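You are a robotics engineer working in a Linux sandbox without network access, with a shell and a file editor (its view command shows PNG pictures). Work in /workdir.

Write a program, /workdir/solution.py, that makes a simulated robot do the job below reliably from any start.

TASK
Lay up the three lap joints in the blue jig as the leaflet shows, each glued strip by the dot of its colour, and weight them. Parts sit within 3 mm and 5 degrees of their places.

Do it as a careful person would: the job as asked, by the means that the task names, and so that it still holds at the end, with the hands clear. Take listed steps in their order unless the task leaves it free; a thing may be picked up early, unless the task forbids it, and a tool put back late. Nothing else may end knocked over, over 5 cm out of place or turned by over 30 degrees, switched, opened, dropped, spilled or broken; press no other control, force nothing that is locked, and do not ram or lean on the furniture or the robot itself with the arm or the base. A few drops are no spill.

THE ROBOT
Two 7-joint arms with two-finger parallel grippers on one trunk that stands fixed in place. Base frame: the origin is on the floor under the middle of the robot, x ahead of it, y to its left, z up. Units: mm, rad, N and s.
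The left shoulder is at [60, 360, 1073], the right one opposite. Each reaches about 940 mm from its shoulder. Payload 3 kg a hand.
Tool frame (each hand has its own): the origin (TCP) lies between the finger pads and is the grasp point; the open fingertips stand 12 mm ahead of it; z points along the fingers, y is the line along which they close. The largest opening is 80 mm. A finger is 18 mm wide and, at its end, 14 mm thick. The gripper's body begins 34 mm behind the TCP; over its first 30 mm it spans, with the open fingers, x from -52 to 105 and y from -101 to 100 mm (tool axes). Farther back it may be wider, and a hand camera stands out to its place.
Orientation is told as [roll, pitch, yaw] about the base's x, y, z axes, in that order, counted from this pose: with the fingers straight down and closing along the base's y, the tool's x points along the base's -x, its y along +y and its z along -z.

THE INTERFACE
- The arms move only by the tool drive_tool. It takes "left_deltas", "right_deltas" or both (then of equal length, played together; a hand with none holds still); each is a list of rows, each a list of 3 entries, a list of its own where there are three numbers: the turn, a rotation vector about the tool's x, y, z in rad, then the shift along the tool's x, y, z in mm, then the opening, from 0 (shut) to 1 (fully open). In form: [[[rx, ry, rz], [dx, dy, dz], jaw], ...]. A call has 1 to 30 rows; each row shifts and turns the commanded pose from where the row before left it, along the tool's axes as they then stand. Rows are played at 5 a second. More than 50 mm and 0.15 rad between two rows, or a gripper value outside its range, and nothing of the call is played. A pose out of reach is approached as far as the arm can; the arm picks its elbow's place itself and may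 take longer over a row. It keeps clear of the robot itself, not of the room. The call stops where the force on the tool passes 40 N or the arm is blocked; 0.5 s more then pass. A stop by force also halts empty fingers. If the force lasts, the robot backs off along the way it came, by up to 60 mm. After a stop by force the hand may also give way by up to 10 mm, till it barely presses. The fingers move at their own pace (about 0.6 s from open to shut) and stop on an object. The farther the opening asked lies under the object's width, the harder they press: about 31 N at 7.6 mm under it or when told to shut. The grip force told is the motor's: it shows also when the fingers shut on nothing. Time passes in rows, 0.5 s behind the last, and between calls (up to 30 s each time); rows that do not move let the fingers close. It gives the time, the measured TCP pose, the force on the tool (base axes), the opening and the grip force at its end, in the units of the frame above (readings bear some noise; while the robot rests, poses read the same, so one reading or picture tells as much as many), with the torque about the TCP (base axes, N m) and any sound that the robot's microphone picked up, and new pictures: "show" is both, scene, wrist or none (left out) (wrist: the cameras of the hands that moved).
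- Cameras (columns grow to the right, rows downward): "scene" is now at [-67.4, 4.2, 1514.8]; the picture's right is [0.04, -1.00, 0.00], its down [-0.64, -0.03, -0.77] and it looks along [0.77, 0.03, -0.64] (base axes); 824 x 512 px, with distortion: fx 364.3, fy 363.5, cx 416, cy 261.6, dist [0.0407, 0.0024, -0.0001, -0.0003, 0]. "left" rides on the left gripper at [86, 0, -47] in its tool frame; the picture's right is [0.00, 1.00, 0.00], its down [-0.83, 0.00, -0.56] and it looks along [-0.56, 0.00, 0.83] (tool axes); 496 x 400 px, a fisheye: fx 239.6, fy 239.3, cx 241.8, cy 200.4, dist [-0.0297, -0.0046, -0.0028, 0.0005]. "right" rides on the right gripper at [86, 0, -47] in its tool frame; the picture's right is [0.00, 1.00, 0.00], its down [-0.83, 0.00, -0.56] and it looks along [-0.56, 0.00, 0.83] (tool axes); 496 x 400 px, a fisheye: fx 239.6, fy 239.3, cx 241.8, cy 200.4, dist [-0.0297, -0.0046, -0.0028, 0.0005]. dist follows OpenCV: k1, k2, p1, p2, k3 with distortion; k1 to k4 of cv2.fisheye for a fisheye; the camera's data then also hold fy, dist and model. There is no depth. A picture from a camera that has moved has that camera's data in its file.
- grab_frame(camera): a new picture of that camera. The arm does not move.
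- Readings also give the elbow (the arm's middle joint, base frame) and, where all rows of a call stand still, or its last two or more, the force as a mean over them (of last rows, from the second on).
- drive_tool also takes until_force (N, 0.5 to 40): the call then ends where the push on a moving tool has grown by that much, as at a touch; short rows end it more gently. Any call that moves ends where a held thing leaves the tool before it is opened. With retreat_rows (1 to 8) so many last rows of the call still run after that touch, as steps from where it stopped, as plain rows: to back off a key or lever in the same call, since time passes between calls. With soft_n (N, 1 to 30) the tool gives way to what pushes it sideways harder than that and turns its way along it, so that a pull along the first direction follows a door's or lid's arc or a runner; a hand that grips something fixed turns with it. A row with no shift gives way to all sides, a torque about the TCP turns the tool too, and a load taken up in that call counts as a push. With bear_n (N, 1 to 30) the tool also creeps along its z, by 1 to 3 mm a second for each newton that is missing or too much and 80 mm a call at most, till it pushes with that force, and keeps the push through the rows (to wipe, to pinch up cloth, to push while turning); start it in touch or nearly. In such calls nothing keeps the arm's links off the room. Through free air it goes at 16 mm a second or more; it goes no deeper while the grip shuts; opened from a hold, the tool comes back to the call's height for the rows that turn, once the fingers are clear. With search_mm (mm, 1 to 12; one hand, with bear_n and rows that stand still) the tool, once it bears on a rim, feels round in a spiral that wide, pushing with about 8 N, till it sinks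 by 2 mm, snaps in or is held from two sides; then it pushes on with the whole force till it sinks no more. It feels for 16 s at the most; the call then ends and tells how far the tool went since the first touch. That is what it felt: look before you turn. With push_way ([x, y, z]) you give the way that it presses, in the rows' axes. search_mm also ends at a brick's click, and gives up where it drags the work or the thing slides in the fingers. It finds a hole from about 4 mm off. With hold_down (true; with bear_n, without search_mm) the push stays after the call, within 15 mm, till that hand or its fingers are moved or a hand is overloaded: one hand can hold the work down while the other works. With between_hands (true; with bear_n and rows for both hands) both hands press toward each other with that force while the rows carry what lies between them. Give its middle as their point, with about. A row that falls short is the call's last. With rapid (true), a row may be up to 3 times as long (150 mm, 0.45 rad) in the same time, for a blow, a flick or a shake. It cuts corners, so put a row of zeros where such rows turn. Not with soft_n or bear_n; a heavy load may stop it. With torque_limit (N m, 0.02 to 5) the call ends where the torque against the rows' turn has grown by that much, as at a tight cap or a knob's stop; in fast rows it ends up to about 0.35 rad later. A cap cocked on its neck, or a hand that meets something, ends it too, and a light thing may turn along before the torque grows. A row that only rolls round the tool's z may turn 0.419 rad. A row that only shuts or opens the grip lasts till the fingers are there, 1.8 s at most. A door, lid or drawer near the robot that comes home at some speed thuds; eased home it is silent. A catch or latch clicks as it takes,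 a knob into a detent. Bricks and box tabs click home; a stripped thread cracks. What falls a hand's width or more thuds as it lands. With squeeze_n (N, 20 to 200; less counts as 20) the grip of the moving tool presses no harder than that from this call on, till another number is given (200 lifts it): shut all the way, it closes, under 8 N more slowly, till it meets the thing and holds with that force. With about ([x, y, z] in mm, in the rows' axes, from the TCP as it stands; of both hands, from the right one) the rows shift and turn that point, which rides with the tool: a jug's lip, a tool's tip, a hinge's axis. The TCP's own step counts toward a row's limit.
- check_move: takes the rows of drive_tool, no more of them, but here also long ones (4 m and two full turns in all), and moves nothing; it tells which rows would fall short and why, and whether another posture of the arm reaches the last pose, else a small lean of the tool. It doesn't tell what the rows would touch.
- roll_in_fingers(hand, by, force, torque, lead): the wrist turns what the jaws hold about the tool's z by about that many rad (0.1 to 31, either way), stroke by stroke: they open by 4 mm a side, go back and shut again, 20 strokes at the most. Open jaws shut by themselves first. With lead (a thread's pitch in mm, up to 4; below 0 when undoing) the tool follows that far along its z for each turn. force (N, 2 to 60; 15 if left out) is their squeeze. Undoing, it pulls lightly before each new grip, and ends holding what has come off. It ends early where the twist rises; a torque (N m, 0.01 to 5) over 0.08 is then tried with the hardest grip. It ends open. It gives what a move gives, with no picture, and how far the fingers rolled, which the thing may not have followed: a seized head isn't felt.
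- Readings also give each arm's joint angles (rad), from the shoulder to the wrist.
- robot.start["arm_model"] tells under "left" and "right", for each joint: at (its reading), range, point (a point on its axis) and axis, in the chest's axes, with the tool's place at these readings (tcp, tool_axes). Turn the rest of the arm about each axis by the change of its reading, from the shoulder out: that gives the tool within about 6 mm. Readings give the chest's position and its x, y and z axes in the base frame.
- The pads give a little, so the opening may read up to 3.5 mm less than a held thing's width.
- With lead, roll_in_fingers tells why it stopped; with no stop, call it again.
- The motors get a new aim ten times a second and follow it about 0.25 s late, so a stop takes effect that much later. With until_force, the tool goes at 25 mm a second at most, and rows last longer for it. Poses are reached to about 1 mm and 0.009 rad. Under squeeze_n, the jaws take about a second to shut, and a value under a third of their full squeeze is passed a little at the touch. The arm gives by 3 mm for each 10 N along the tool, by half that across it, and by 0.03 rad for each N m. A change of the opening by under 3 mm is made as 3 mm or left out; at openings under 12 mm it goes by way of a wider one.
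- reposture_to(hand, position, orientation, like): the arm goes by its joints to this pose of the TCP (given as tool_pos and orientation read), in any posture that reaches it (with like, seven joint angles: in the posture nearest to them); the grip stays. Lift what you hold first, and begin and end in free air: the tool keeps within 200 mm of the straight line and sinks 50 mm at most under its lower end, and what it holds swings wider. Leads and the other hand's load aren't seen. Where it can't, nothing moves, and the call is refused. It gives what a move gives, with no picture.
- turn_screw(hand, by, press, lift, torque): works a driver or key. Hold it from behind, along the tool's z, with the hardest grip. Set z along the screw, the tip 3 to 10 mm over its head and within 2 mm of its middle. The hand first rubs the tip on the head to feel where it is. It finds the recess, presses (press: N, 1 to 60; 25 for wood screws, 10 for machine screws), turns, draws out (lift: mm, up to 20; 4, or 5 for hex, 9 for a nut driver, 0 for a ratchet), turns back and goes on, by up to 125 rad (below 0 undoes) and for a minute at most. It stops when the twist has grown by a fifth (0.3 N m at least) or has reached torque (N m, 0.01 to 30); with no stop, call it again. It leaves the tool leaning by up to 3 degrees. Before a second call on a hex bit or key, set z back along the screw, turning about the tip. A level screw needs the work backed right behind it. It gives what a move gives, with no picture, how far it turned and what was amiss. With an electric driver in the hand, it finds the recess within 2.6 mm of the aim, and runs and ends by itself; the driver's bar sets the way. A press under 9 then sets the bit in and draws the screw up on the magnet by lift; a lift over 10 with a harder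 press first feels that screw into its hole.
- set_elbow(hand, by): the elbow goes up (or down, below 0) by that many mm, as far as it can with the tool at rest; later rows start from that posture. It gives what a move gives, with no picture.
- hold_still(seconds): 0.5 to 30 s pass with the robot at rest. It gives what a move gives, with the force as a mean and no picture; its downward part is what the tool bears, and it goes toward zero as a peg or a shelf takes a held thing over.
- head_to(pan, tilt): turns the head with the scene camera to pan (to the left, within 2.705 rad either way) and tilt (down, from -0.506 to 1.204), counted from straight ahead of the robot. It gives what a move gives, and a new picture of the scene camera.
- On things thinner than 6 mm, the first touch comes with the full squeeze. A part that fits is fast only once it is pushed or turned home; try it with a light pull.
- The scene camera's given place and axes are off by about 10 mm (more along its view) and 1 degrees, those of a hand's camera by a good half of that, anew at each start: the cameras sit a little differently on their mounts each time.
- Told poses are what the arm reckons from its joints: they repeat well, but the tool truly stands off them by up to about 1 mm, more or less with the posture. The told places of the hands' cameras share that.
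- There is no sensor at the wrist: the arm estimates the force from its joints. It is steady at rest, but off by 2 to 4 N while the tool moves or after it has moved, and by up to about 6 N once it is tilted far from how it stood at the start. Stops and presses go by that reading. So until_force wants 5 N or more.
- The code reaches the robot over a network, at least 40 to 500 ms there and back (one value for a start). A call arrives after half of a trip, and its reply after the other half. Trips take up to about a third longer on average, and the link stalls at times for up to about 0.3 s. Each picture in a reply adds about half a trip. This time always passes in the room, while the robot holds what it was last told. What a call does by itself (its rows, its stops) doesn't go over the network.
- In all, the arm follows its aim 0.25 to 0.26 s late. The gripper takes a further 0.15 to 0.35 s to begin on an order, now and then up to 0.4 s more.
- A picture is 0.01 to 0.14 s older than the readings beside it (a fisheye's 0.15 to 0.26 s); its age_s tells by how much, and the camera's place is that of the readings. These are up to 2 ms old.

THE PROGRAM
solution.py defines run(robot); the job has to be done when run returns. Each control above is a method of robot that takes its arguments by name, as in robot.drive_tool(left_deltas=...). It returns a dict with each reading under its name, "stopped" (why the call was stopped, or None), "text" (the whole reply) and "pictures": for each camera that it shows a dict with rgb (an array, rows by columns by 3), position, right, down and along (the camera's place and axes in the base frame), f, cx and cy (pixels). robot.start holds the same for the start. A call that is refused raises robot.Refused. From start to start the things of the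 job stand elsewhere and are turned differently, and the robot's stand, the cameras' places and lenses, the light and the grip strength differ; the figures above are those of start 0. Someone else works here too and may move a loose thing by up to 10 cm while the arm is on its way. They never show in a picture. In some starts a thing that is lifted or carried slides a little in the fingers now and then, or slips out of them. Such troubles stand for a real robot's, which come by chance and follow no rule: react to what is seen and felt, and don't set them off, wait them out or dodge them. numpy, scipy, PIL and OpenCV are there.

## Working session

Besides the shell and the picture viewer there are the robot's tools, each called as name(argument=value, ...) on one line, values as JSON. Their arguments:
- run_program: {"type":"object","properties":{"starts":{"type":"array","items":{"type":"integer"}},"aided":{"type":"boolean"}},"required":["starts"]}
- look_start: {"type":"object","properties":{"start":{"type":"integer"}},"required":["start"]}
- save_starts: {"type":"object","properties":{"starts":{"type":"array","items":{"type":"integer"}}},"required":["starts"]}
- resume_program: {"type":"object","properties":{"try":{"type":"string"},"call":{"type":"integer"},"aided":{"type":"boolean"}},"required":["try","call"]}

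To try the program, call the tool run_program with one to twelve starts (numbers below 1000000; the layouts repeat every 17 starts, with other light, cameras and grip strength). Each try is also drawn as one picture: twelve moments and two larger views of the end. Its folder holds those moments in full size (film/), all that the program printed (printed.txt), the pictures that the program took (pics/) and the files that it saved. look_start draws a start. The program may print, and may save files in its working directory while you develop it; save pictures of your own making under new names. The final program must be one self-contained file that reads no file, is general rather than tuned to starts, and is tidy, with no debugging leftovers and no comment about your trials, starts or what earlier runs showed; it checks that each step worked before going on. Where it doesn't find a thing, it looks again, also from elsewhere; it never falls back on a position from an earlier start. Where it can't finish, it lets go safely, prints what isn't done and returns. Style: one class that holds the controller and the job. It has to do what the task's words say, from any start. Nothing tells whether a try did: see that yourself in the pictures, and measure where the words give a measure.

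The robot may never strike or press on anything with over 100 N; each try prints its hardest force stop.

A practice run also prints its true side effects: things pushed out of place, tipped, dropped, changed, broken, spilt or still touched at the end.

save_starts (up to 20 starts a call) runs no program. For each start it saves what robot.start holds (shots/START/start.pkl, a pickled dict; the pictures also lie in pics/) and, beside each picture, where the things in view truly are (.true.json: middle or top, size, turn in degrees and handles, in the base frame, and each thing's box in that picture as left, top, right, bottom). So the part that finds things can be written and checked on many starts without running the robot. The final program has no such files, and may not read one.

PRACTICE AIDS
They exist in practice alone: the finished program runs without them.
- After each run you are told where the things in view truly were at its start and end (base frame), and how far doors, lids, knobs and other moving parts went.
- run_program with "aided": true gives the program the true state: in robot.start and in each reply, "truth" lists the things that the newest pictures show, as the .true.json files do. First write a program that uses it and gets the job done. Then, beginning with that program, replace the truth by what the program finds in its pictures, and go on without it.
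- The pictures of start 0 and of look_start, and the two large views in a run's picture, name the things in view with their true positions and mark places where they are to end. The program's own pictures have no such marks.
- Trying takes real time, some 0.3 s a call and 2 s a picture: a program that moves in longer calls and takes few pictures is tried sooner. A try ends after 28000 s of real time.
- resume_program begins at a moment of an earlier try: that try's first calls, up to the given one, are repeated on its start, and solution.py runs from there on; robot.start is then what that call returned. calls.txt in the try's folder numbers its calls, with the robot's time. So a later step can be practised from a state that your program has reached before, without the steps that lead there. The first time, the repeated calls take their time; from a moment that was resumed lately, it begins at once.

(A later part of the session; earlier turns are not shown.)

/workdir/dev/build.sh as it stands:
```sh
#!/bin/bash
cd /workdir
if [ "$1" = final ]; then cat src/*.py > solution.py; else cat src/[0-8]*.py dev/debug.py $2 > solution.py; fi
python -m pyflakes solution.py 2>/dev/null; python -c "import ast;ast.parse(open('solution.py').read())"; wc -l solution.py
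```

run_program(starts=[312,313,314,315,316,317], aided=true)

```text
start 312: the program ran to its end; ended at 1062 s after 416 calls; force stops 0; side effects: none; picture: runs/042_start312/film.png
truly, at the start (base frame, mm): bonding jig middle [710.0, -50.0, 864.0], turned -90.0 degrees; glued aluminium strip middle [743.0, 158.0, 847.0], turned -106.0 degrees; spacer disc middle [684.0, -306.0, 847.0], turned -89.0 degrees; plain aluminium strip middle [775.0, 273.0, 847.0], turned -106.0 degrees; plunger weight middle [750.0, -306.0, 873.0], turned -89.0 degrees; glued copper strip middle [664.0, 305.0, 847.0], turned -106.0 degrees; spacer disc middle [684.0, -361.0, 847.0], turned -89.0 degrees; plain copper strip middle [687.0, 174.0, 847.0], turned -106.0 degrees; plunger weight middle [750.0, -361.0, 873.0], turned -89.0 degrees; glued laminate strip middle [720.0, 289.0, 847.0], turned -106.0 degrees; spacer disc middle [685.0, -416.0, 847.0], turned -89.0 degrees; plain laminate strip middle [631.0, 189.0, 847.0], turned -106.0 degrees; plunger weight middle [751.0, -416.0, 873.0], turned -89.0 degrees; guide bar middle [624.0, -362.0, 851.0], turned -89.0 degrees; parts board middle [697.0, 233.0, 838.0], turned -106.0 degrees; parts board middle [680.0, -361.0, 853.0], turned -89.0 degrees
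truly, at the end (base frame, mm): bonding jig middle [710.0, -50.0, 864.0], turned -90.0 degrees; glued aluminium strip middle [661.0, -6.0, 855.0], turned -90.0 degrees; plain aluminium strip middle [660.0, -93.0, 858.0], turned -90.0 degrees; plunger weight middle [680.0, -275.0, 853.0], turned -82.0 degrees; glued copper strip middle [710.0, -7.0, 855.0], turned -90.0 degrees; plain copper strip middle [710.0, -94.0, 858.0], turned -90.0 degrees; plunger weight middle [659.0, -51.0, 892.0], turned -71.0 degrees; glued laminate strip middle [760.0, -6.0, 855.0], turned -90.0 degrees; plain laminate strip middle [760.0, -94.0, 858.0], turned -90.0 degrees; plunger weight middle [760.0, -51.0, 892.0], turned -40.0 degrees; guide bar middle [710.0, -50.0, 885.0], turned -180.0 degrees; small dumbbell middle [675.0, -649.0, 875.0], turned -90.0 degrees; parts board middle [680.0, -361.0, 853.0], turned -89.0 degrees; small dumbbell middle [675.0, -703.0, 875.0], turned -90.0 degrees; ageing tube middle [754.0, -649.0, 888.0], turned -90.0 degrees; small dumbbell middle [675.0, -757.0, 875.0], turned -90.0 degrees
truly, parts that move: second island drawer slides from 0 (shut) to 360 (open) mm: 0 at the start, 0 to 0 on the way, 0 at the end
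The three lap joints are laid up and weighted.

start 313: the program ran to its end; ended at 767 s after 363 calls; force stops 0; side effects: none; picture: runs/042_start313/film.png
truly, at the start (base frame, mm): bonding jig middle [710.0, 0.0, 864.0], turned -90.0 degrees; glued aluminium strip middle [767.0, 233.0, 847.0], turned -98.0 degrees; spacer disc middle [691.0, -235.0, 847.0], turned -95.0 degrees; plain aluminium strip middle [783.0, 351.0, 847.0], turned -98.0 degrees; plunger weight middle [757.0, -241.0, 873.0], turned -95.0 degrees; glued copper strip middle [668.0, 367.0, 847.0], turned -98.0 degrees; spacer disc middle [686.0, -290.0, 847.0], turned -95.0 degrees; plain copper strip middle [709.0, 241.0, 847.0], turned -98.0 degrees; plunger weight middle [752.0, -295.0, 873.0], turned -95.0 degrees; glued laminate strip middle [725.0, 359.0, 847.0], turned -98.0 degrees; spacer disc middle [682.0, -345.0, 847.0], turned -95.0 degrees; plain laminate strip middle [652.0, 248.0, 847.0], turned -98.0 degrees; plunger weight middle [747.0, -350.0, 873.0], turned -95.0 degrees; guide bar middle [626.0, -285.0, 851.0], turned -95.0 degrees; parts board middle [711.0, 301.0, 838.0], turned -98.0 degrees; parts board middle [682.0, -290.0, 853.0], turned -95.0 degrees
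truly, at the end (base frame, mm): bonding jig middle [710.0, 0.0, 864.0], turned -90.0 degrees; glued aluminium strip middle [660.0, 43.0, 855.0], turned -91.0 degrees; plain aluminium strip middle [660.0, -44.0, 858.0], turned -90.0 degrees; plunger weight middle [709.0, 0.0, 892.0], turned -107.0 degrees; glued copper strip middle [710.0, 44.0, 855.0], turned -90.0 degrees; plain copper strip middle [710.0, -44.0, 858.0], turned -91.0 degrees; plunger weight middle [760.0, -1.0, 892.0], turned -60.0 degrees; glued laminate strip middle [760.0, 44.0, 855.0], turned -90.0 degrees; plain laminate strip middle [760.0, -44.0, 858.0], turned -90.0 degrees; plunger weight middle [659.0, 0.0, 892.0], turned 144.0 degrees; guide bar middle [710.0, 0.0, 885.0], turned 180.0 degrees; small dumbbell middle [675.0, -599.0, 875.0], turned -90.0 degrees; small dumbbell middle [675.0, -653.0, 875.0], turned -90.0 degrees; small dumbbell middle [675.0, -707.0, 875.0], turned -90.0 degrees; ageing tube middle [754.0, -599.0, 888.0], turned -90.0 degrees; parts board middle [682.0, -290.0, 853.0], turned -95.0 degrees
truly, parts that move: second island drawer slides from 0 (shut) to 360 (open) mm: 0 at the start, 0 to 0 on the way, 0 at the end
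The three lap joints are laid up and weighted.

start 314: the program ran to its end; ended at 650 s after 331 calls; force stops 0; side effects: none; picture: runs/042_start314/film.png
truly, at the start (base frame, mm): bonding jig middle [710.0, -50.0, 864.0], turned -90.0 degrees; glued aluminium strip middle [752.0, 201.0, 847.0], turned -90.0 degrees; spacer disc middle [690.0, -296.0, 847.0], turned -83.0 degrees; plain aluminium strip middle [752.0, 321.0, 847.0], turned -90.0 degrees; plunger weight middle [755.0, -288.0, 873.0], turned -83.0 degrees; glued copper strip middle [636.0, 321.0, 847.0], turned -90.0 degrees; spacer disc middle [697.0, -351.0, 847.0], turned -83.0 degrees; plain copper strip middle [694.0, 201.0, 847.0], turned -90.0 degrees; plunger weight middle [762.0, -343.0, 873.0], turned -83.0 degrees; glued laminate strip middle [694.0, 321.0, 847.0], turned -90.0 degrees; spacer disc middle [703.0, -406.0, 847.0], turned -83.0 degrees; plain laminate strip middle [636.0, 201.0, 847.0], turned -90.0 degrees; plunger weight middle [769.0, -397.0, 873.0], turned -83.0 degrees; guide bar middle [637.0, -358.0, 851.0], turned -83.0 degrees; parts board middle [688.0, 261.0, 838.0], turned -90.0 degrees; parts board middle [693.0, -351.0, 853.0], turned -83.0 degrees
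truly, at the end (base frame, mm): bonding jig middle [710.0, -50.0, 864.0], turned -90.0 degrees; glued aluminium strip middle [660.0, -6.0, 855.0], turned -90.0 degrees; plain aluminium strip middle [660.0, -94.0, 858.0], turned -90.0 degrees; plunger weight middle [659.0, -51.0, 892.0], turned -91.0 degrees; glued copper strip middle [710.0, -6.0, 855.0], turned -90.0 degrees; plain copper strip middle [710.0, -93.0, 858.0], turned -91.0 degrees; plunger weight middle [760.0, -51.0, 892.0], turned -65.0 degrees; glued laminate strip middle [760.0, -6.0, 855.0], turned -90.0 degrees; plain laminate strip middle [760.0, -94.0, 858.0], turned -90.0 degrees; plunger weight middle [710.0, -51.0, 892.0], turned -104.0 degrees; guide bar middle [710.0, -51.0, 885.0], turned 0.0 degrees; small dumbbell middle [675.0, -649.0, 875.0], turned -90.0 degrees; small dumbbell middle [675.0, -703.0, 875.0], turned -90.0 degrees; parts board middle [693.0, -351.0, 853.0], turned -83.0 degrees; ageing tube middle [754.0, -649.0, 888.0], turned -90.0 degrees
truly, parts that move: second island drawer slides from 0 (shut) to 360 (open) mm: 0 at the start, 0 to 0 on the way, 0 at the end
The three lap joints are laid up and weighted.

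start 315: the program ran to its end; ended at 1225 s after 437 calls; force stops 0; side effects: lj weight0 on the floor; picture: runs/042_start315/film.png
truly, at the start (base frame, mm): bonding jig middle [710.0, -100.0, 864.0], turned -90.0 degrees; glued aluminium strip middle [779.0, 161.0, 847.0], turned -83.0 degrees; spacer disc middle [740.0, -342.0, 847.0], turned -93.0 degrees; plain aluminium strip middle [763.0, 280.0, 847.0], turned -83.0 degrees; plunger weight middle [806.0, -346.0, 873.0], turned -93.0 degrees; glued copper strip middle [648.0, 265.0, 847.0], turned -83.0 degrees; spacer disc middle [737.0, -397.0, 847.0], turned -93.0 degrees; plain copper strip middle [721.0, 153.0, 847.0], turned -83.0 degrees; plunger weight middle [803.0, -401.0, 873.0], turned -93.0 degrees; glued laminate strip middle [705.0, 272.0, 847.0], turned -83.0 degrees; spacer disc middle [734.0, -452.0, 847.0], turned -93.0 degrees; plain laminate strip middle [663.0, 146.0, 847.0], turned -83.0 degrees; plunger weight middle [800.0, -456.0, 873.0], turned -93.0 degrees; guide bar middle [677.0, -394.0, 851.0], turned -93.0 degrees; parts board middle [707.0, 212.0, 838.0], turned -83.0 degrees; leaflet middle [977.0, -24.0, 963.0], turned -93.0 degrees
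truly, at the end (base frame, mm): bonding jig middle [710.0, -100.0, 864.0], turned -90.0 degrees; glued aluminium strip middle [660.0, -56.0, 855.0], turned -90.0 degrees; plain aluminium strip middle [660.0, -143.0, 858.0], turned -90.0 degrees; glued copper strip middle [710.0, -56.0, 855.0], turned -90.0 degrees; plain copper strip middle [711.0, -144.0, 858.0], turned -90.0 degrees; plunger weight middle [709.0, -101.0, 892.0], turned 36.0 degrees; glued laminate strip middle [760.0, -56.0, 855.0], turned -90.0 degrees; plain laminate strip middle [760.0, -144.0, 858.0], turned -89.0 degrees; plunger weight middle [759.0, -100.0, 892.0], turned -71.0 degrees; guide bar middle [709.0, -100.0, 885.0], turned 180.0 degrees; small dumbbell middle [675.0, -699.0, 875.0], turned -90.0 degrees; parts board middle [733.0, -397.0, 853.0], turned -93.0 degrees; small dumbbell middle [675.0, -753.0, 875.0], turned -90.0 degrees
truly, parts that move: second island drawer slides from 0 (shut) to 360 (open) mm: 0 at the start, 0 to 0 on the way, 0 at the end
The three lap joints are laid up and weighted.

start 316: the program ran to its end; ended at 929 s after 396 calls; force stops 0; side effects: none; picture: runs/042_start316/film.png
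truly, at the start (base frame, mm): bonding jig middle [760.0, 50.0, 864.0], turned -90.0 degrees; glued aluminium strip middle [820.0, 298.0, 847.0], turned -94.0 degrees; spacer disc middle [746.0, -182.0, 847.0], turned -69.0 degrees; plain aluminium strip middle [828.0, 417.0, 847.0], turned -94.0 degrees; plunger weight middle [808.0, -158.0, 873.0], turned -69.0 degrees; glued copper strip middle [713.0, 426.0, 847.0], turned -94.0 degrees; spacer disc middle [766.0, -233.0, 847.0], turned -69.0 degrees; plain copper strip middle [762.0, 302.0, 847.0], turned -94.0 degrees; plunger weight middle [827.0, -210.0, 873.0], turned -69.0 degrees; glued laminate strip middle [771.0, 422.0, 847.0], turned -94.0 degrees; spacer disc middle [785.0, -285.0, 847.0], turned -69.0 degrees; plain laminate strip middle [704.0, 306.0, 847.0], turned -94.0 degrees; plunger weight middle [847.0, -261.0, 873.0], turned -69.0 degrees; guide bar middle [710.0, -255.0, 851.0], turned -69.0 degrees; parts board middle [762.0, -235.0, 853.0], turned -69.0 degrees; parts board middle [760.0, 362.0, 838.0], turned -94.0 degrees
truly, at the end (base frame, mm): bonding jig middle [760.0, 50.0, 864.0], turned -90.0 degrees; glued aluminium strip middle [710.0, 94.0, 855.0], turned -90.0 degrees; plain aluminium strip middle [710.0, 6.0, 858.0], turned -90.0 degrees; plunger weight middle [811.0, 50.0, 892.0], turned -86.0 degrees; glued copper strip middle [760.0, 94.0, 855.0], turned -90.0 degrees; plain copper strip middle [760.0, 6.0, 858.0], turned -90.0 degrees; plunger weight middle [760.0, 51.0, 892.0], turned 4.0 degrees; glued laminate strip middle [810.0, 94.0, 855.0], turned -90.0 degrees; plain laminate strip middle [810.0, 6.0, 858.0], turned -90.0 degrees; plunger weight middle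 [711.0, 51.0, 892.0], turned -82.0 degrees; guide bar middle [760.0, 51.0, 885.0], turned 0.0 degrees; small dumbbell middle [725.0, -549.0, 875.0], turned -90.0 degrees; small dumbbell middle [725.0, -603.0, 875.0], turned -90.0 degrees; small dumbbell middle [725.0, -657.0, 875.0], turned -90.0 degrees
truly, parts that move: second island drawer slides from 0 (shut) to 360 (open) mm: 0 at the start, 0 to 0 on the way, 0 at the end
The three lap joints are laid up and weighted.

start 317: the program ran to its end; ended at 646 s after 317 calls; force stops 0; side effects: none; picture: runs/042_start317/film.png
truly, at the start (base frame, mm): bonding jig middle [710.0, 50.0, 864.0], turned -90.0 degrees; glued aluminium strip middle [745.0, 301.0, 847.0], turned -98.0 degrees; spacer disc middle [693.0, -168.0, 847.0], turned -85.0 degrees; plain aluminium strip middle [762.0, 420.0, 847.0], turned -98.0 degrees; plunger weight middle [759.0, -163.0, 873.0], turned -85.0 degrees; glued copper strip middle [647.0, 436.0, 847.0], turned -98.0 degrees; spacer disc middle [697.0, -223.0, 847.0], turned -85.0 degrees; plain copper strip middle [687.0, 309.0, 847.0], turned -98.0 degrees; plunger weight middle [763.0, -218.0, 873.0], turned -85.0 degrees; glued laminate strip middle [704.0, 428.0, 847.0], turned -98.0 degrees; spacer disc middle [702.0, -278.0, 847.0], turned -85.0 degrees; plain laminate strip middle [630.0, 317.0, 847.0], turned -98.0 degrees; plunger weight middle [768.0, -272.0, 873.0], turned -85.0 degrees; guide bar middle [638.0, -228.0, 851.0], turned -85.0 degrees; parts board middle [693.0, -223.0, 853.0], turned -85.0 degrees; parts board middle [690.0, 370.0, 838.0], turned -98.0 degrees
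truly, at the end (base frame, mm): bonding jig middle [710.0, 50.0, 864.0], turned -90.0 degrees; glued aluminium strip middle [660.0, 94.0, 855.0], turned -90.0 degrees; plain aluminium strip middle [660.0, 7.0, 858.0], turned -90.0 degrees; plunger weight middle [659.0, 49.0, 892.0], turned -106.0 degrees; glued copper strip middle [711.0, 94.0, 855.0], turned -90.0 degrees; plain copper strip middle [710.0, 7.0, 858.0], turned -89.0 degrees; plunger weight middle [709.0, 49.0, 892.0], turned -98.0 degrees; glued laminate strip middle [760.0, 94.0, 855.0], turned -90.0 degrees; plain laminate strip middle [760.0, 6.0, 858.0], turned -90.0 degrees; plunger weight middle [760.0, 50.0, 892.0], turned -78.0 degrees; guide bar middle [710.0, 50.0, 885.0], turned -180.0 degrees; small dumbbell middle [675.0, -549.0, 875.0], turned -90.0 degrees; small dumbbell middle [675.0, -603.0, 875.0], turned -90.0 degrees; small dumbbell middle [675.0, -657.0, 875.0], turned -90.0 degrees; parts board middle [690.0, 370.0, 838.0], turned -98.0 degrees; ageing tube middle [754.0, -549.0, 888.0], turned -90.0 degrees
truly, parts that move: second island drawer slides from 0 (shut) to 360 (open) mm: 0 at the start, 0 to 0 on the way, 0 at the end
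The three lap joints are laid up and weighted.
```

```bash
cd /workdir && python dev/drops.py 042 -a | cut -c1-900; grep -h "== REVIEW" runs/042*/log.txt; for r in runs/042*; do grep -B12 "== REVIEW" $r/log.txt | grep "fit strip\|close jig" | sed 's/.*sup//' | tr '\n' ';' | cut -c1-260; echo; done
```

```text
## 042_start312
   weight green: drop SCAN v85 <weight jig(52,54) z873 t90 seen 0.85> take(c53 o-3 z-16.0 r0 p-85) set aside slid v88 SCAN v91 <weight jig(308,-75) z852 t90 seen 0.95> take(c19 o-2 z-11.0 r0 p-35) lies 1.6
   weight orange: drop SCAN v103 <weight jig(69,144) z855 t112 seen 0.85> take(c66 o-8 z-17.0 r0 p-90) TAKEFAIL SCAN v107 <weight jig(69,144) z855 t112 UNSEEN> false1 take(c6 o0 z-13.3 r0 p5) TAKEFAIL SCAN v111 <weight jig(69,144) z855 t112 UNSEEN> SCAN v114 SCAN v117 take(c77 o-8 z-17.0 r0 p-90) TAKEFAIL SCAN v121 SCAN v124 SCAN v127 take(c81 o-3 z-12.1 r180 p-85) TAKEFAIL SCAN v131 GAVEUP scans
   weight silver: set aside take(c0 o0 z-14.0 r0 p-0) lies 1.0 == REVIEW True []
## 042_start313
   disc orange: drop SCAN v46 <disc jig(173,-1) z836 t22 seen 1.00> take(c19 o1 z9.2 r0 p35) lies 0.4
   weight green: drop SCAN v91 <weight jig(18,49) z892 t0 seen 0.94> false1 take(c13 o3 z-7.3 r0 p-5) lies 1.2
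   weight orange: TAKEFAIL SCAN v103 <disc jig(82,-46) z855 t0 UNSEEN> <weight jig(58,25) z873 t90 seen 0.95> false1 take(c0 o0 z-14.0 r0 p-0) lies 0.9
   weight silver: drop SCAN v115 <weight jig(19,-50) z891 t18 seen 0.93> take(c1 o0 z-14.0 r0 p-0) lies 1.5 == REVIEW True []
## 042_start314
   guide bar: drop SCAN v78 <bar jig(41,-8) z864 t0 seen 0.92> take(c10 o1 z5.6 r3 p15) lies 0.8
   weight orange: drop SCAN v97 <weight jig(110,19) z877 t0 seen 0.90> take(c0 o0 z-14.0 r0 p-0) lies 0.7
## 042_start315
   weight green: drop SCAN v86 <weight jig(76,103) z849 t98 seen 0.84> take(c66 o-8 z-18.1 r180 p-85) set aside SCAN v92 <weight jig(382,23) z853 t90 seen 0.92> take(c28 o-5 z-11.0 r0 p-40) lies 0.5
   weight orange: drop SCAN v104 <weight jig(53,-12) z879 t136 seen 0.85> take(c82 o-10 z-19.2 r180 p-80) set aside SCAN v110 <weight jig(382,19) z852 t90 seen 0.91> take(c25 o-2 z-11.0 r0 p-40) lies 0.9
   weight silver: drop SCAN v122 <weight jig(93,934) z15 t90 UNSEEN> false1 take(c47 o-9 z-5.2 r0 p-45) TAKEFAIL SCAN v126 <weight jig(93,934) z15 t90 UNSEEN> SCAN v129 <weight jig(93,934) z15 t90 UNSEEN> SCAN v132 <weight jig(93,934) z15 t90 UNSEEN> SCAN v135 <weight jig(93,934) z15 t90 UNSEEN> SCAN v138 <weight jig(93,934) z15 t90 UNSEEN> SCAN v141 <weight jig(93,934) z15 t90 UNSEEN> SCAN v144 <weight jig(93,934) z15 t90 UNSEEN> SCAN v147 <weight jig(93,934) z15 t90 UNSEEN> GAVEUP scans == REVIEW True []
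## 042_start316
   weight green: drop SCAN v86 <weight jig(48,52) z873 t90 seen 0.91> take(c70 o-6 z-19.2 r180 p-80) set aside SCAN v92 <weight jig(208,-24) z853 t90 seen 0.95> take(c22 o-2 z-11.0 r0 p-40) lies 1.7
   weight orange: drop set aside SCAN v106 <weight jig(156,96) z845 t90 seen 0.86> take(c69 o-8 z-15.1 r0 p-80) set aside slid v109 SCAN v112 <weight jig(208,-20) z853 t90 seen 0.92> take(c25 o-2 z-11.2 r0 p-45) lies 1.3
## 042_start317
   weight green: drop SCAN v88 <weight jig(47,51) z892 t0 seen 0.92> take(c2 o-0 z-13.3 r0 p-5) lies 1.6
{'weight': '11/13', 'disc': '1/1', 'bar': '1/1'}
== REVIEW True []
== REVIEW True []
== REVIEW True []
== REVIEW True []
== REVIEW True []
== REVIEW True []
 0.86 23; 0.90 21; 0.95 [0.9 1.  1.  0.9]; 0.93 [1.  1.  1.  0.7]; 0.98 [1.  1.  1.  0.9]; 0.95 [1.  0.9 1.  0.9]; 1.00 [1. 1. 1. 1.]; 1.00 [1. 1. 1. 1.];

 0.84 24; 0.87 20; 0.98 [1.  1.  1.  0.9]; 0.96 [1.  1.  1.  0.9]; 0.93 [1.  1.  0.9 0.9]; 0.96 [1.  1.  1.  0.9]; 1.00 [1. 1. 1. 1.]; 1.00 [1. 1. 1. 1.];

 0.88 24; 0.87 19; 0.98 [1.  1.  1.  0.9]; 0.96 [1.  1.  1.  0.9]; 0.95 [1.  1.  1.  0.8]; 1.00 [1. 1. 1. 1.]; 1.00 [1. 1. 1. 1.]; 0.98 [1.  1.  1.  0.9];

 0.91 23; 0.93 [1.  1.  1.  0.7]; 0.96 [1.  1.  1.  0.9]; 0.97 [0.9 1.  1.  0.9]; 1.00 [1. 1. 1. 1.]; 1.00 [1. 1. 1. 1.]; 1.00 [1. 1. 1. 1.];

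 0.78 21; 0.86 20; 0.95 [1.  1.  1.  0.8]; 1.00 [1. 1. 1. 1.]; 1.00 [1. 1. 1. 1.]; 0.93 [1.  1.  1.  0.8]; 0.96 [1.  1.  1.  0.9]; 0.95 [1.  1.  1.  0.8];

 0.82 20; 0.88 20; 0.98 [1.  1.  1.  0.9]; 0.95 [1.  1.  1.  0.8]; 0.96 [1.  1.  1.  0.9]; 0.96 [1.  1.  1.  0.9]; 0.99 [1.  0.9 1.  1. ]; 1.00 [1. 1. 1. 1.];
```

```bash
cd /workdir && awk '/== LAY weight on the green/,/== LAY weight on the silver/' runs/042_start313/log.txt | grep -v "^   t\|fit\|misfit\|truth" | cut -c1-170; echo; awk '/== LAY weight on the orange/,/== LAY weight on the silver/' runs/042_start312/log.txt | grep -v "misfit\|truth" | cut -c1-190 | sed -n 12,48p
```

```text
== LAY weight on the green joint
  TAKE right cost 1.3 grip [-0.26 0.00 -13.26 | 0.0 -5.0 0.0] spins 42 162 part [744.48 -350.79 906.62 | 0.0 0.0 -0.0]
  taken
  detect [ 754.09 -105.8 ] v91 24.8s lacking []
      weight None False [748.41 -295.11 906.97 | 0.0 0.0 -0.0] sup 0.95 True
      weight None False [758.69 -19.04 925.82 | 0.7 1.2 -0.4] sup 0.94 False
      TRUE plunger weight [758.0, -18.0, 892.0] yaw -67.0 tilt 0 [859.0, 925.0] in jig [18. 49. 37.]
  TAKE right cost 13.4 grip [2.74 0.00 -7.26 | 0.0 -5.0 0.0] spins 48 174 part [748.41 -295.11 906.97 | 0.0 0.0 -0.0]
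  taken
      sunk True 0.4 0.4
      lies 1.2
== LAY weight on the orange joint
  TAKE right cost 5.4 grip [0.00 0.00 -14.00 | 0.0 -0.0 0.0] spins 90 132 part [758.69 -19.04 925.82 | 0.7 1.2 -0.4]
  TAKE FAILED
  detect [758.69 -19.04] v103 26.8s lacking []
      weight None False [753.38 -241.71 906.53 | 0.0 0.0 0.0] sup 0.95 True
      weight None False [699.55 -69.98 874.61 | 50.9 87.5 -107.4] sup 0.95 False
      TRUE spacer disc [661.0, -81.0, 855.0] yaw -15.0 tilt 0 [854.0, 857.0] in jig [ 82. -46.   0.]
      TRUE plunger weight [732.0, -58.0, 873.0] yaw 113.0 tilt 90 [856.0, 890.0] in jig [58. 25. 18.]
  TAKE right cost 0.2 grip [0.00 0.00 -14.00 | 0.0 -0.0 0.0] spins 54 132 part [753.38 -241.71 906.53 | 0.0 0.0 0.0]
  taken
      sunk True 0.4 0.4
      lies 0.9
== LAY weight on the silver joint

   t594.6 r [711.30 -48.70 960.20 | 0.0 0.2 42.4] miss [0. 0. 0. 0. 0. 0.] F [-0.6, 1.6, -1.2] w 0.0 sp 78 q [-0.11  0.81  0.78  1.38 -0.58  1.19  0.  ] NOT THERE DROPPED (practice) 
   t595.4 r [711.30 -48.70 960.20 | 0.0 0.2 42.4] miss [0. 0. 0. 0. 0. 0.] F [-0.7, 1.6, -1.2] w 0.0 sp 78 q [-0.11  0.81  0.78  1.38 -0.58  1.19  0.  ]  
   t596.7 r [711.30 -48.70 960.20 | 0.0 0.2 42.4] miss [0. 0. 0. 0. 0. 0.] F [-0.6, 1.6, -1.2] w 38.1 sp 78 q [-0.11  0.81  0.78  1.38 -0.58  1.19  0.  ]  
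   t598.5 r [710.90 -48.70 1000.70 | 0.0 0.2 42.4] miss [-0.4  0.   0.5  0.   0.   0. ] F [-0.1, 1.5, 0.8] w 38.1 sp 71 q [-0.1   0.77  0.8   1.34 -0.55  1.26 -0.02]  
   t599.3 r [711.00 -48.80 1000.50 | 0.0 0.2 42.4] miss [-0.3 -0.1  0.3  0.   0.   0. ] F [-0.2, 1.6, 0.9] w 38.1 sp 71 q [-0.1   0.77  0.8   1.34 -0.55  1.26 -0.02]  
   t601.9 r [701.90 -125.30 1000.70 | 0.0 5.6 -0.4] miss [-0.7 -0.   0.3  0.  -2.  -7. ] F [0.2, 1.9, 0.2] w 80.1 sp 88 q [-0.19  0.65  0.71  1.46 -0.38  1.28  0.57]  
   t604.6 r [636.50 -151.90 980.90 | 0.1 -17.1 17.0] miss [-0.1 -0.   0.5  2.   2.  -3. ] F [0.2, 2.5, 0.3] w 80.1 sp 245 q [-0.51  0.29  0.87  2.16 -0.45  0.53  0.36]  
   t607.8 r [717.20 -134.10 960.10 | 0.4 0.1 57.3] miss [-0.  -0.4 -0.3  7.   1.   0. ] F [-0.4, 0.2, 0.2] w 80.1 sp 104 q [-0.3   0.74  0.83  1.54 -0.57  1.13 -0.36]  
  detect [ 722.61 -125.28] v103 31.7s lacking []
      weight None False [824.03 -116.13 843.24 | 179.2 68.7 0.0] sup 0.85 False
      TRUE plunger weight [854.0, -118.0, 855.0] yaw -87.0 tilt 112 [828.0, 882.0] in jig [ 69. 144.   0.]
   !!no plan direct 2.8s
  TAKE rightaside cost 65.6 grip [-8.00 0.00 -17.00 | 0.0 -90.0 0.0] spins 342 12 part [824.03 -116.13 843.63 | 179.2 68.7 0.0]
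   t639.4 r [716.90 -133.80 960.40 | 0.3 -0.0 57.1] miss [-0.3 -0.1  0.   5.   0.  -3. ] F [0.1, 0.5, -0.2] w 80.1 sp 105 q [-0.3   0.73  0.83  1.54 -0.57  1.13 -0.35]  
   t645.1 r [837.30 -118.40 958.60 | -17.8 21.2 -179.1] miss [ 0.2 -0.   0.  -1.  -1.8  1.3] F [-1.0, 0.6, -0.8] w 37.8 sp 70 q [-0.43  1.15  1.1   1.3  -0.98  0.81 -2.55]  
    v104 fit bare weight [823.69 -116.73 844.37 | 179.8 66.9 0.1] d [1.18 -0.41 0.06 | 0.5 1.8 0.0] sup 0.61 [1.  0.9 0.3 1.  0.5 0.4 0.2]
  TAKE FAILED
   t646.7 r [837.30 -118.60 958.20 | -17.8 21.1 -179.3] miss [ 0.2 -0.2 -0.4 -2.  -3.8 -2.7] F [-1.1, 0.1, -0.6] w 37.8 sp 70 q [-0.43  1.15  1.1   1.3  -0.98  0.81 -2.54]  
   t653.7 r [762.80 -129.80 999.90 | -0.1 6.0 -0.4] miss [-0.4 -0.3 -0.5 -2.   5.  -7. ] F [-0.9, 0.2, -0.4] w 80.1 sp 32 q [-0.08  0.89  0.7   1.05 -0.48  1.46  0.52]  
   t656.5 r [737.20 -142.90 980.80 | 0.0 -17.3 17.0] miss [-0.9 -0.2  0.4  0.  -2.  -3. ] F [0.3, 1.2, 0.2] w 80.1 sp 148 q [-0.39  0.61  0.81  1.75 -0.65  0.72  0.41]  
   t659.7 r [766.30 -141.10 960.30 | 0.2 -0.0 57.0] miss [-0.4 -0.4 -0.1  3.   0.  -5. ] F [0.4, 0.8, -0.6] w 80.1 sp 61 q [-0.24  0.9   0.83  1.27 -0.65  1.25 -0.39]  
  detect [ 824.03 -116.13] v107 33.3s lacking []
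      weight None False [745.29 -340.08 921.92 | -5.2 -3.2 0.0] sup 0.77 False
      TRUE plunger weight [854.0, -118.0, 855.0] yaw -87.0 tilt 112 [828.0, 882.0] in jig [ 69. 144.   0.]
  TAKE right cost 6.0 grip [0.26 0.00 -13.26 | 0.0 5.0 0.0] spins 288 132 part [745.29 -340.08 921.92 | -5.2 -3.2 0.0]
   t691.2 r [766.30 -141.20 960.40 | 0.1 -0.0 56.9] miss [-0.4 -0.5  0.   2.   0.  -7. ] F [0.7, 0.9, -0.6] w 80.1 sp 61 q [-0.24  0.9   0.83  1.27 -0.65  1.25 -0.39]  
   t696.2 r [745.50 -341.80 954.30 | 1.4 -0.8 -72.5] miss [-0.6 -0.3  0.5 -1.2  2.2 -7.3] F [-1.0, -0.2, 0.1] w 37.8 sp 121 q [-0.4   0.58  0.51  1.64 -0.34  0.98  1.49]  
    v108 fit weight [742.49 -344.65 922.06 | -3.2 -3.1 0.0] d [-0.79 -1.58 -0.12 | 2.0 0.1 -0.0] sup 0.47 [0.3 1.  0.1 0.5]
  TAKE FAILED
   t697.8 r [745.50 -341.70 954.20 | 1.4 -0.8 -72.3] miss [-0.6 -0.2  0.4 -0.2  2.2 -4.3] F [-1.0, -0.1, 0.0] w 37.8 sp 121 q [-0.4   0.58  0.51  1.64 -0.34  0.98  1.49]  
   t701.3 r [724.90 -340.80 1001.00 | 0.0 5.8 -0.1] miss [-0.4 -0.7  0.6  0.   1.  -2. ] F [0.5, -0.3, -0.7] w 79.4 sp 104 q [-0.56  0.6   0.74  1.55 -0.4   1.26  0.27]  
   t704.1 r [658.70 -367.20 980.20 | 0.1 -16.9 16.9] miss [-0.6 -0.5 -0.2  2.   5.  -5. ] F [0.3, 1.7, -0.8] w 79.4 sp 255 q [-1.02  0.29  0.99  2.21 -0.27  0.51 -0.15]  
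   t707.3 r [738.90 -349.50 960.00 | 0.3 0.3 57.3] miss [-1.  -1.  -0.4  5.   5.   0. ] F [-0.4, 0.7, -0.6] w 79.4 sp 119 q [-0.67  0.7   0.87  1.61 -0.58  1.11 -0.65]  
  detect [ 745.29 -340.08] v111 20.3s lacking ['weight on the green joint', 'weight on the orange joint', 'weight on the silver joint']
      TRUE plunger weight [854.0, -118.0, 855.0] yaw -87.0 tilt 112 [828.0, 882.0] in jig [ 69. 144.   0.]
   t732.0 r [729.30 -328.30 1000.00 | -0.2 5.8 -40.5] miss [-0.7 -1.1 -0.4 -3.   1.  -7. ] F [0.4, -0.5, -0.9] w 79.4 sp 105 q [-0.48  0.57  0.64  1.56 -0.28  1.2   0.91]  
   t735.0 r [661.80 -304.30 980.60 | 0.2 -17.1 -22.9] miss [-0.6  0.7  0.2  4.   1.   0. ] F [0.2, 1.0, -0.7] w 79.4 sp 246 q [-0.53  0.22  0.65  2.16 -0.5   0.59  0.87]  
```

```bash
cd /workdir && dev/build.sh final && cp solution.py dev/final_v5.py && cp -r src dev/src_v9 && awk 'length>120' solution.py | wc -l && grep -n "open(\|pickle\|truth\|print(\|^class \|^def run\|import " solution.py && sed -n '/    def seated/,/# -* the job/p' solution.py
```

```text
1600 solution.py
0
10:import itertools
11:from contextlib import suppress
12:from types import SimpleNamespace as Record
14:import cv2
15:import numpy as np
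16:from scipy.ndimage import gaussian_filter1d, maximum_filter
17:from scipy.spatial.transform import Rotation
154:class LapJointJob:
1590:            print("The three lap joints are laid up and weighted.")
1593:            print(f"Stopped: {trouble}. Not done: {', '.join(undone) if self.seats else 'everything'}.")
1599:def run(robot):
    def seated(self, seat, spin, view, screens=()):
        """Whether a picture shows a part in this seat."""
        goal = self.jig @ seat.place @ pose(yaw=spin)
        lean = 0.005 if seat.kind == "weight" else 0.02
        fit = self.fit(seat.kind, goal, [view], (2, 2, 1.5, lean, lean, 0.03), screens)
        # A rail and its pin can pass for much of a strip's outline, but not for both its long edges.
        if seat.kind == "strip" and min(fit.shares.get(run, 0) for run in (0, 1)) < 0.6:
            return False
        return fit.support > 0.6 and np.linalg.norm(self.offsets(seat.kind, fit.pose, goal), axis=1).max() < 3

    def inspect(self, seat, spin):
        """Look whether the part that was let go lies in its seat, if need be from other sides too."""
        for yaw in (None, 0.0, 0.9, -0.9):
            view = self.look() if yaw is None else self.look_at((self.jig @ seat.place)[:3, 3], yaw, 0, 10, 130)
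            if not self.see_jig(view):
                self.seek_jig()
            elif self.seated(seat, spin, view):
                seat.filled = True
                break
        return seat.filled

    def review(self):
        """Look whether all the strips are still in their seats, as a part that falls can knock one off its pin."""
        unseen = [seat for seat in self.seats if seat.kind == "strip"]
        for yaw, back in ((0.0, 0), (0.9, 0), (-0.9, 0), (0.0, -50), (0.4, 40), (-0.4, 40)):
            view = self.look_at(self.jig[:3, 3], yaw, 0, back, 130)
            if not self.see_jig(view):
                self.seek_jig()
                continue
            unseen = [seat for seat in unseen if not self.seated(seat, 0, view, self.screens(view, but="strip"))]
            if not unseen:
                break
        for seat in unseen:
            seat.filled = False
        return not unseen

    # ------------------------------------------------------------------ the job
```

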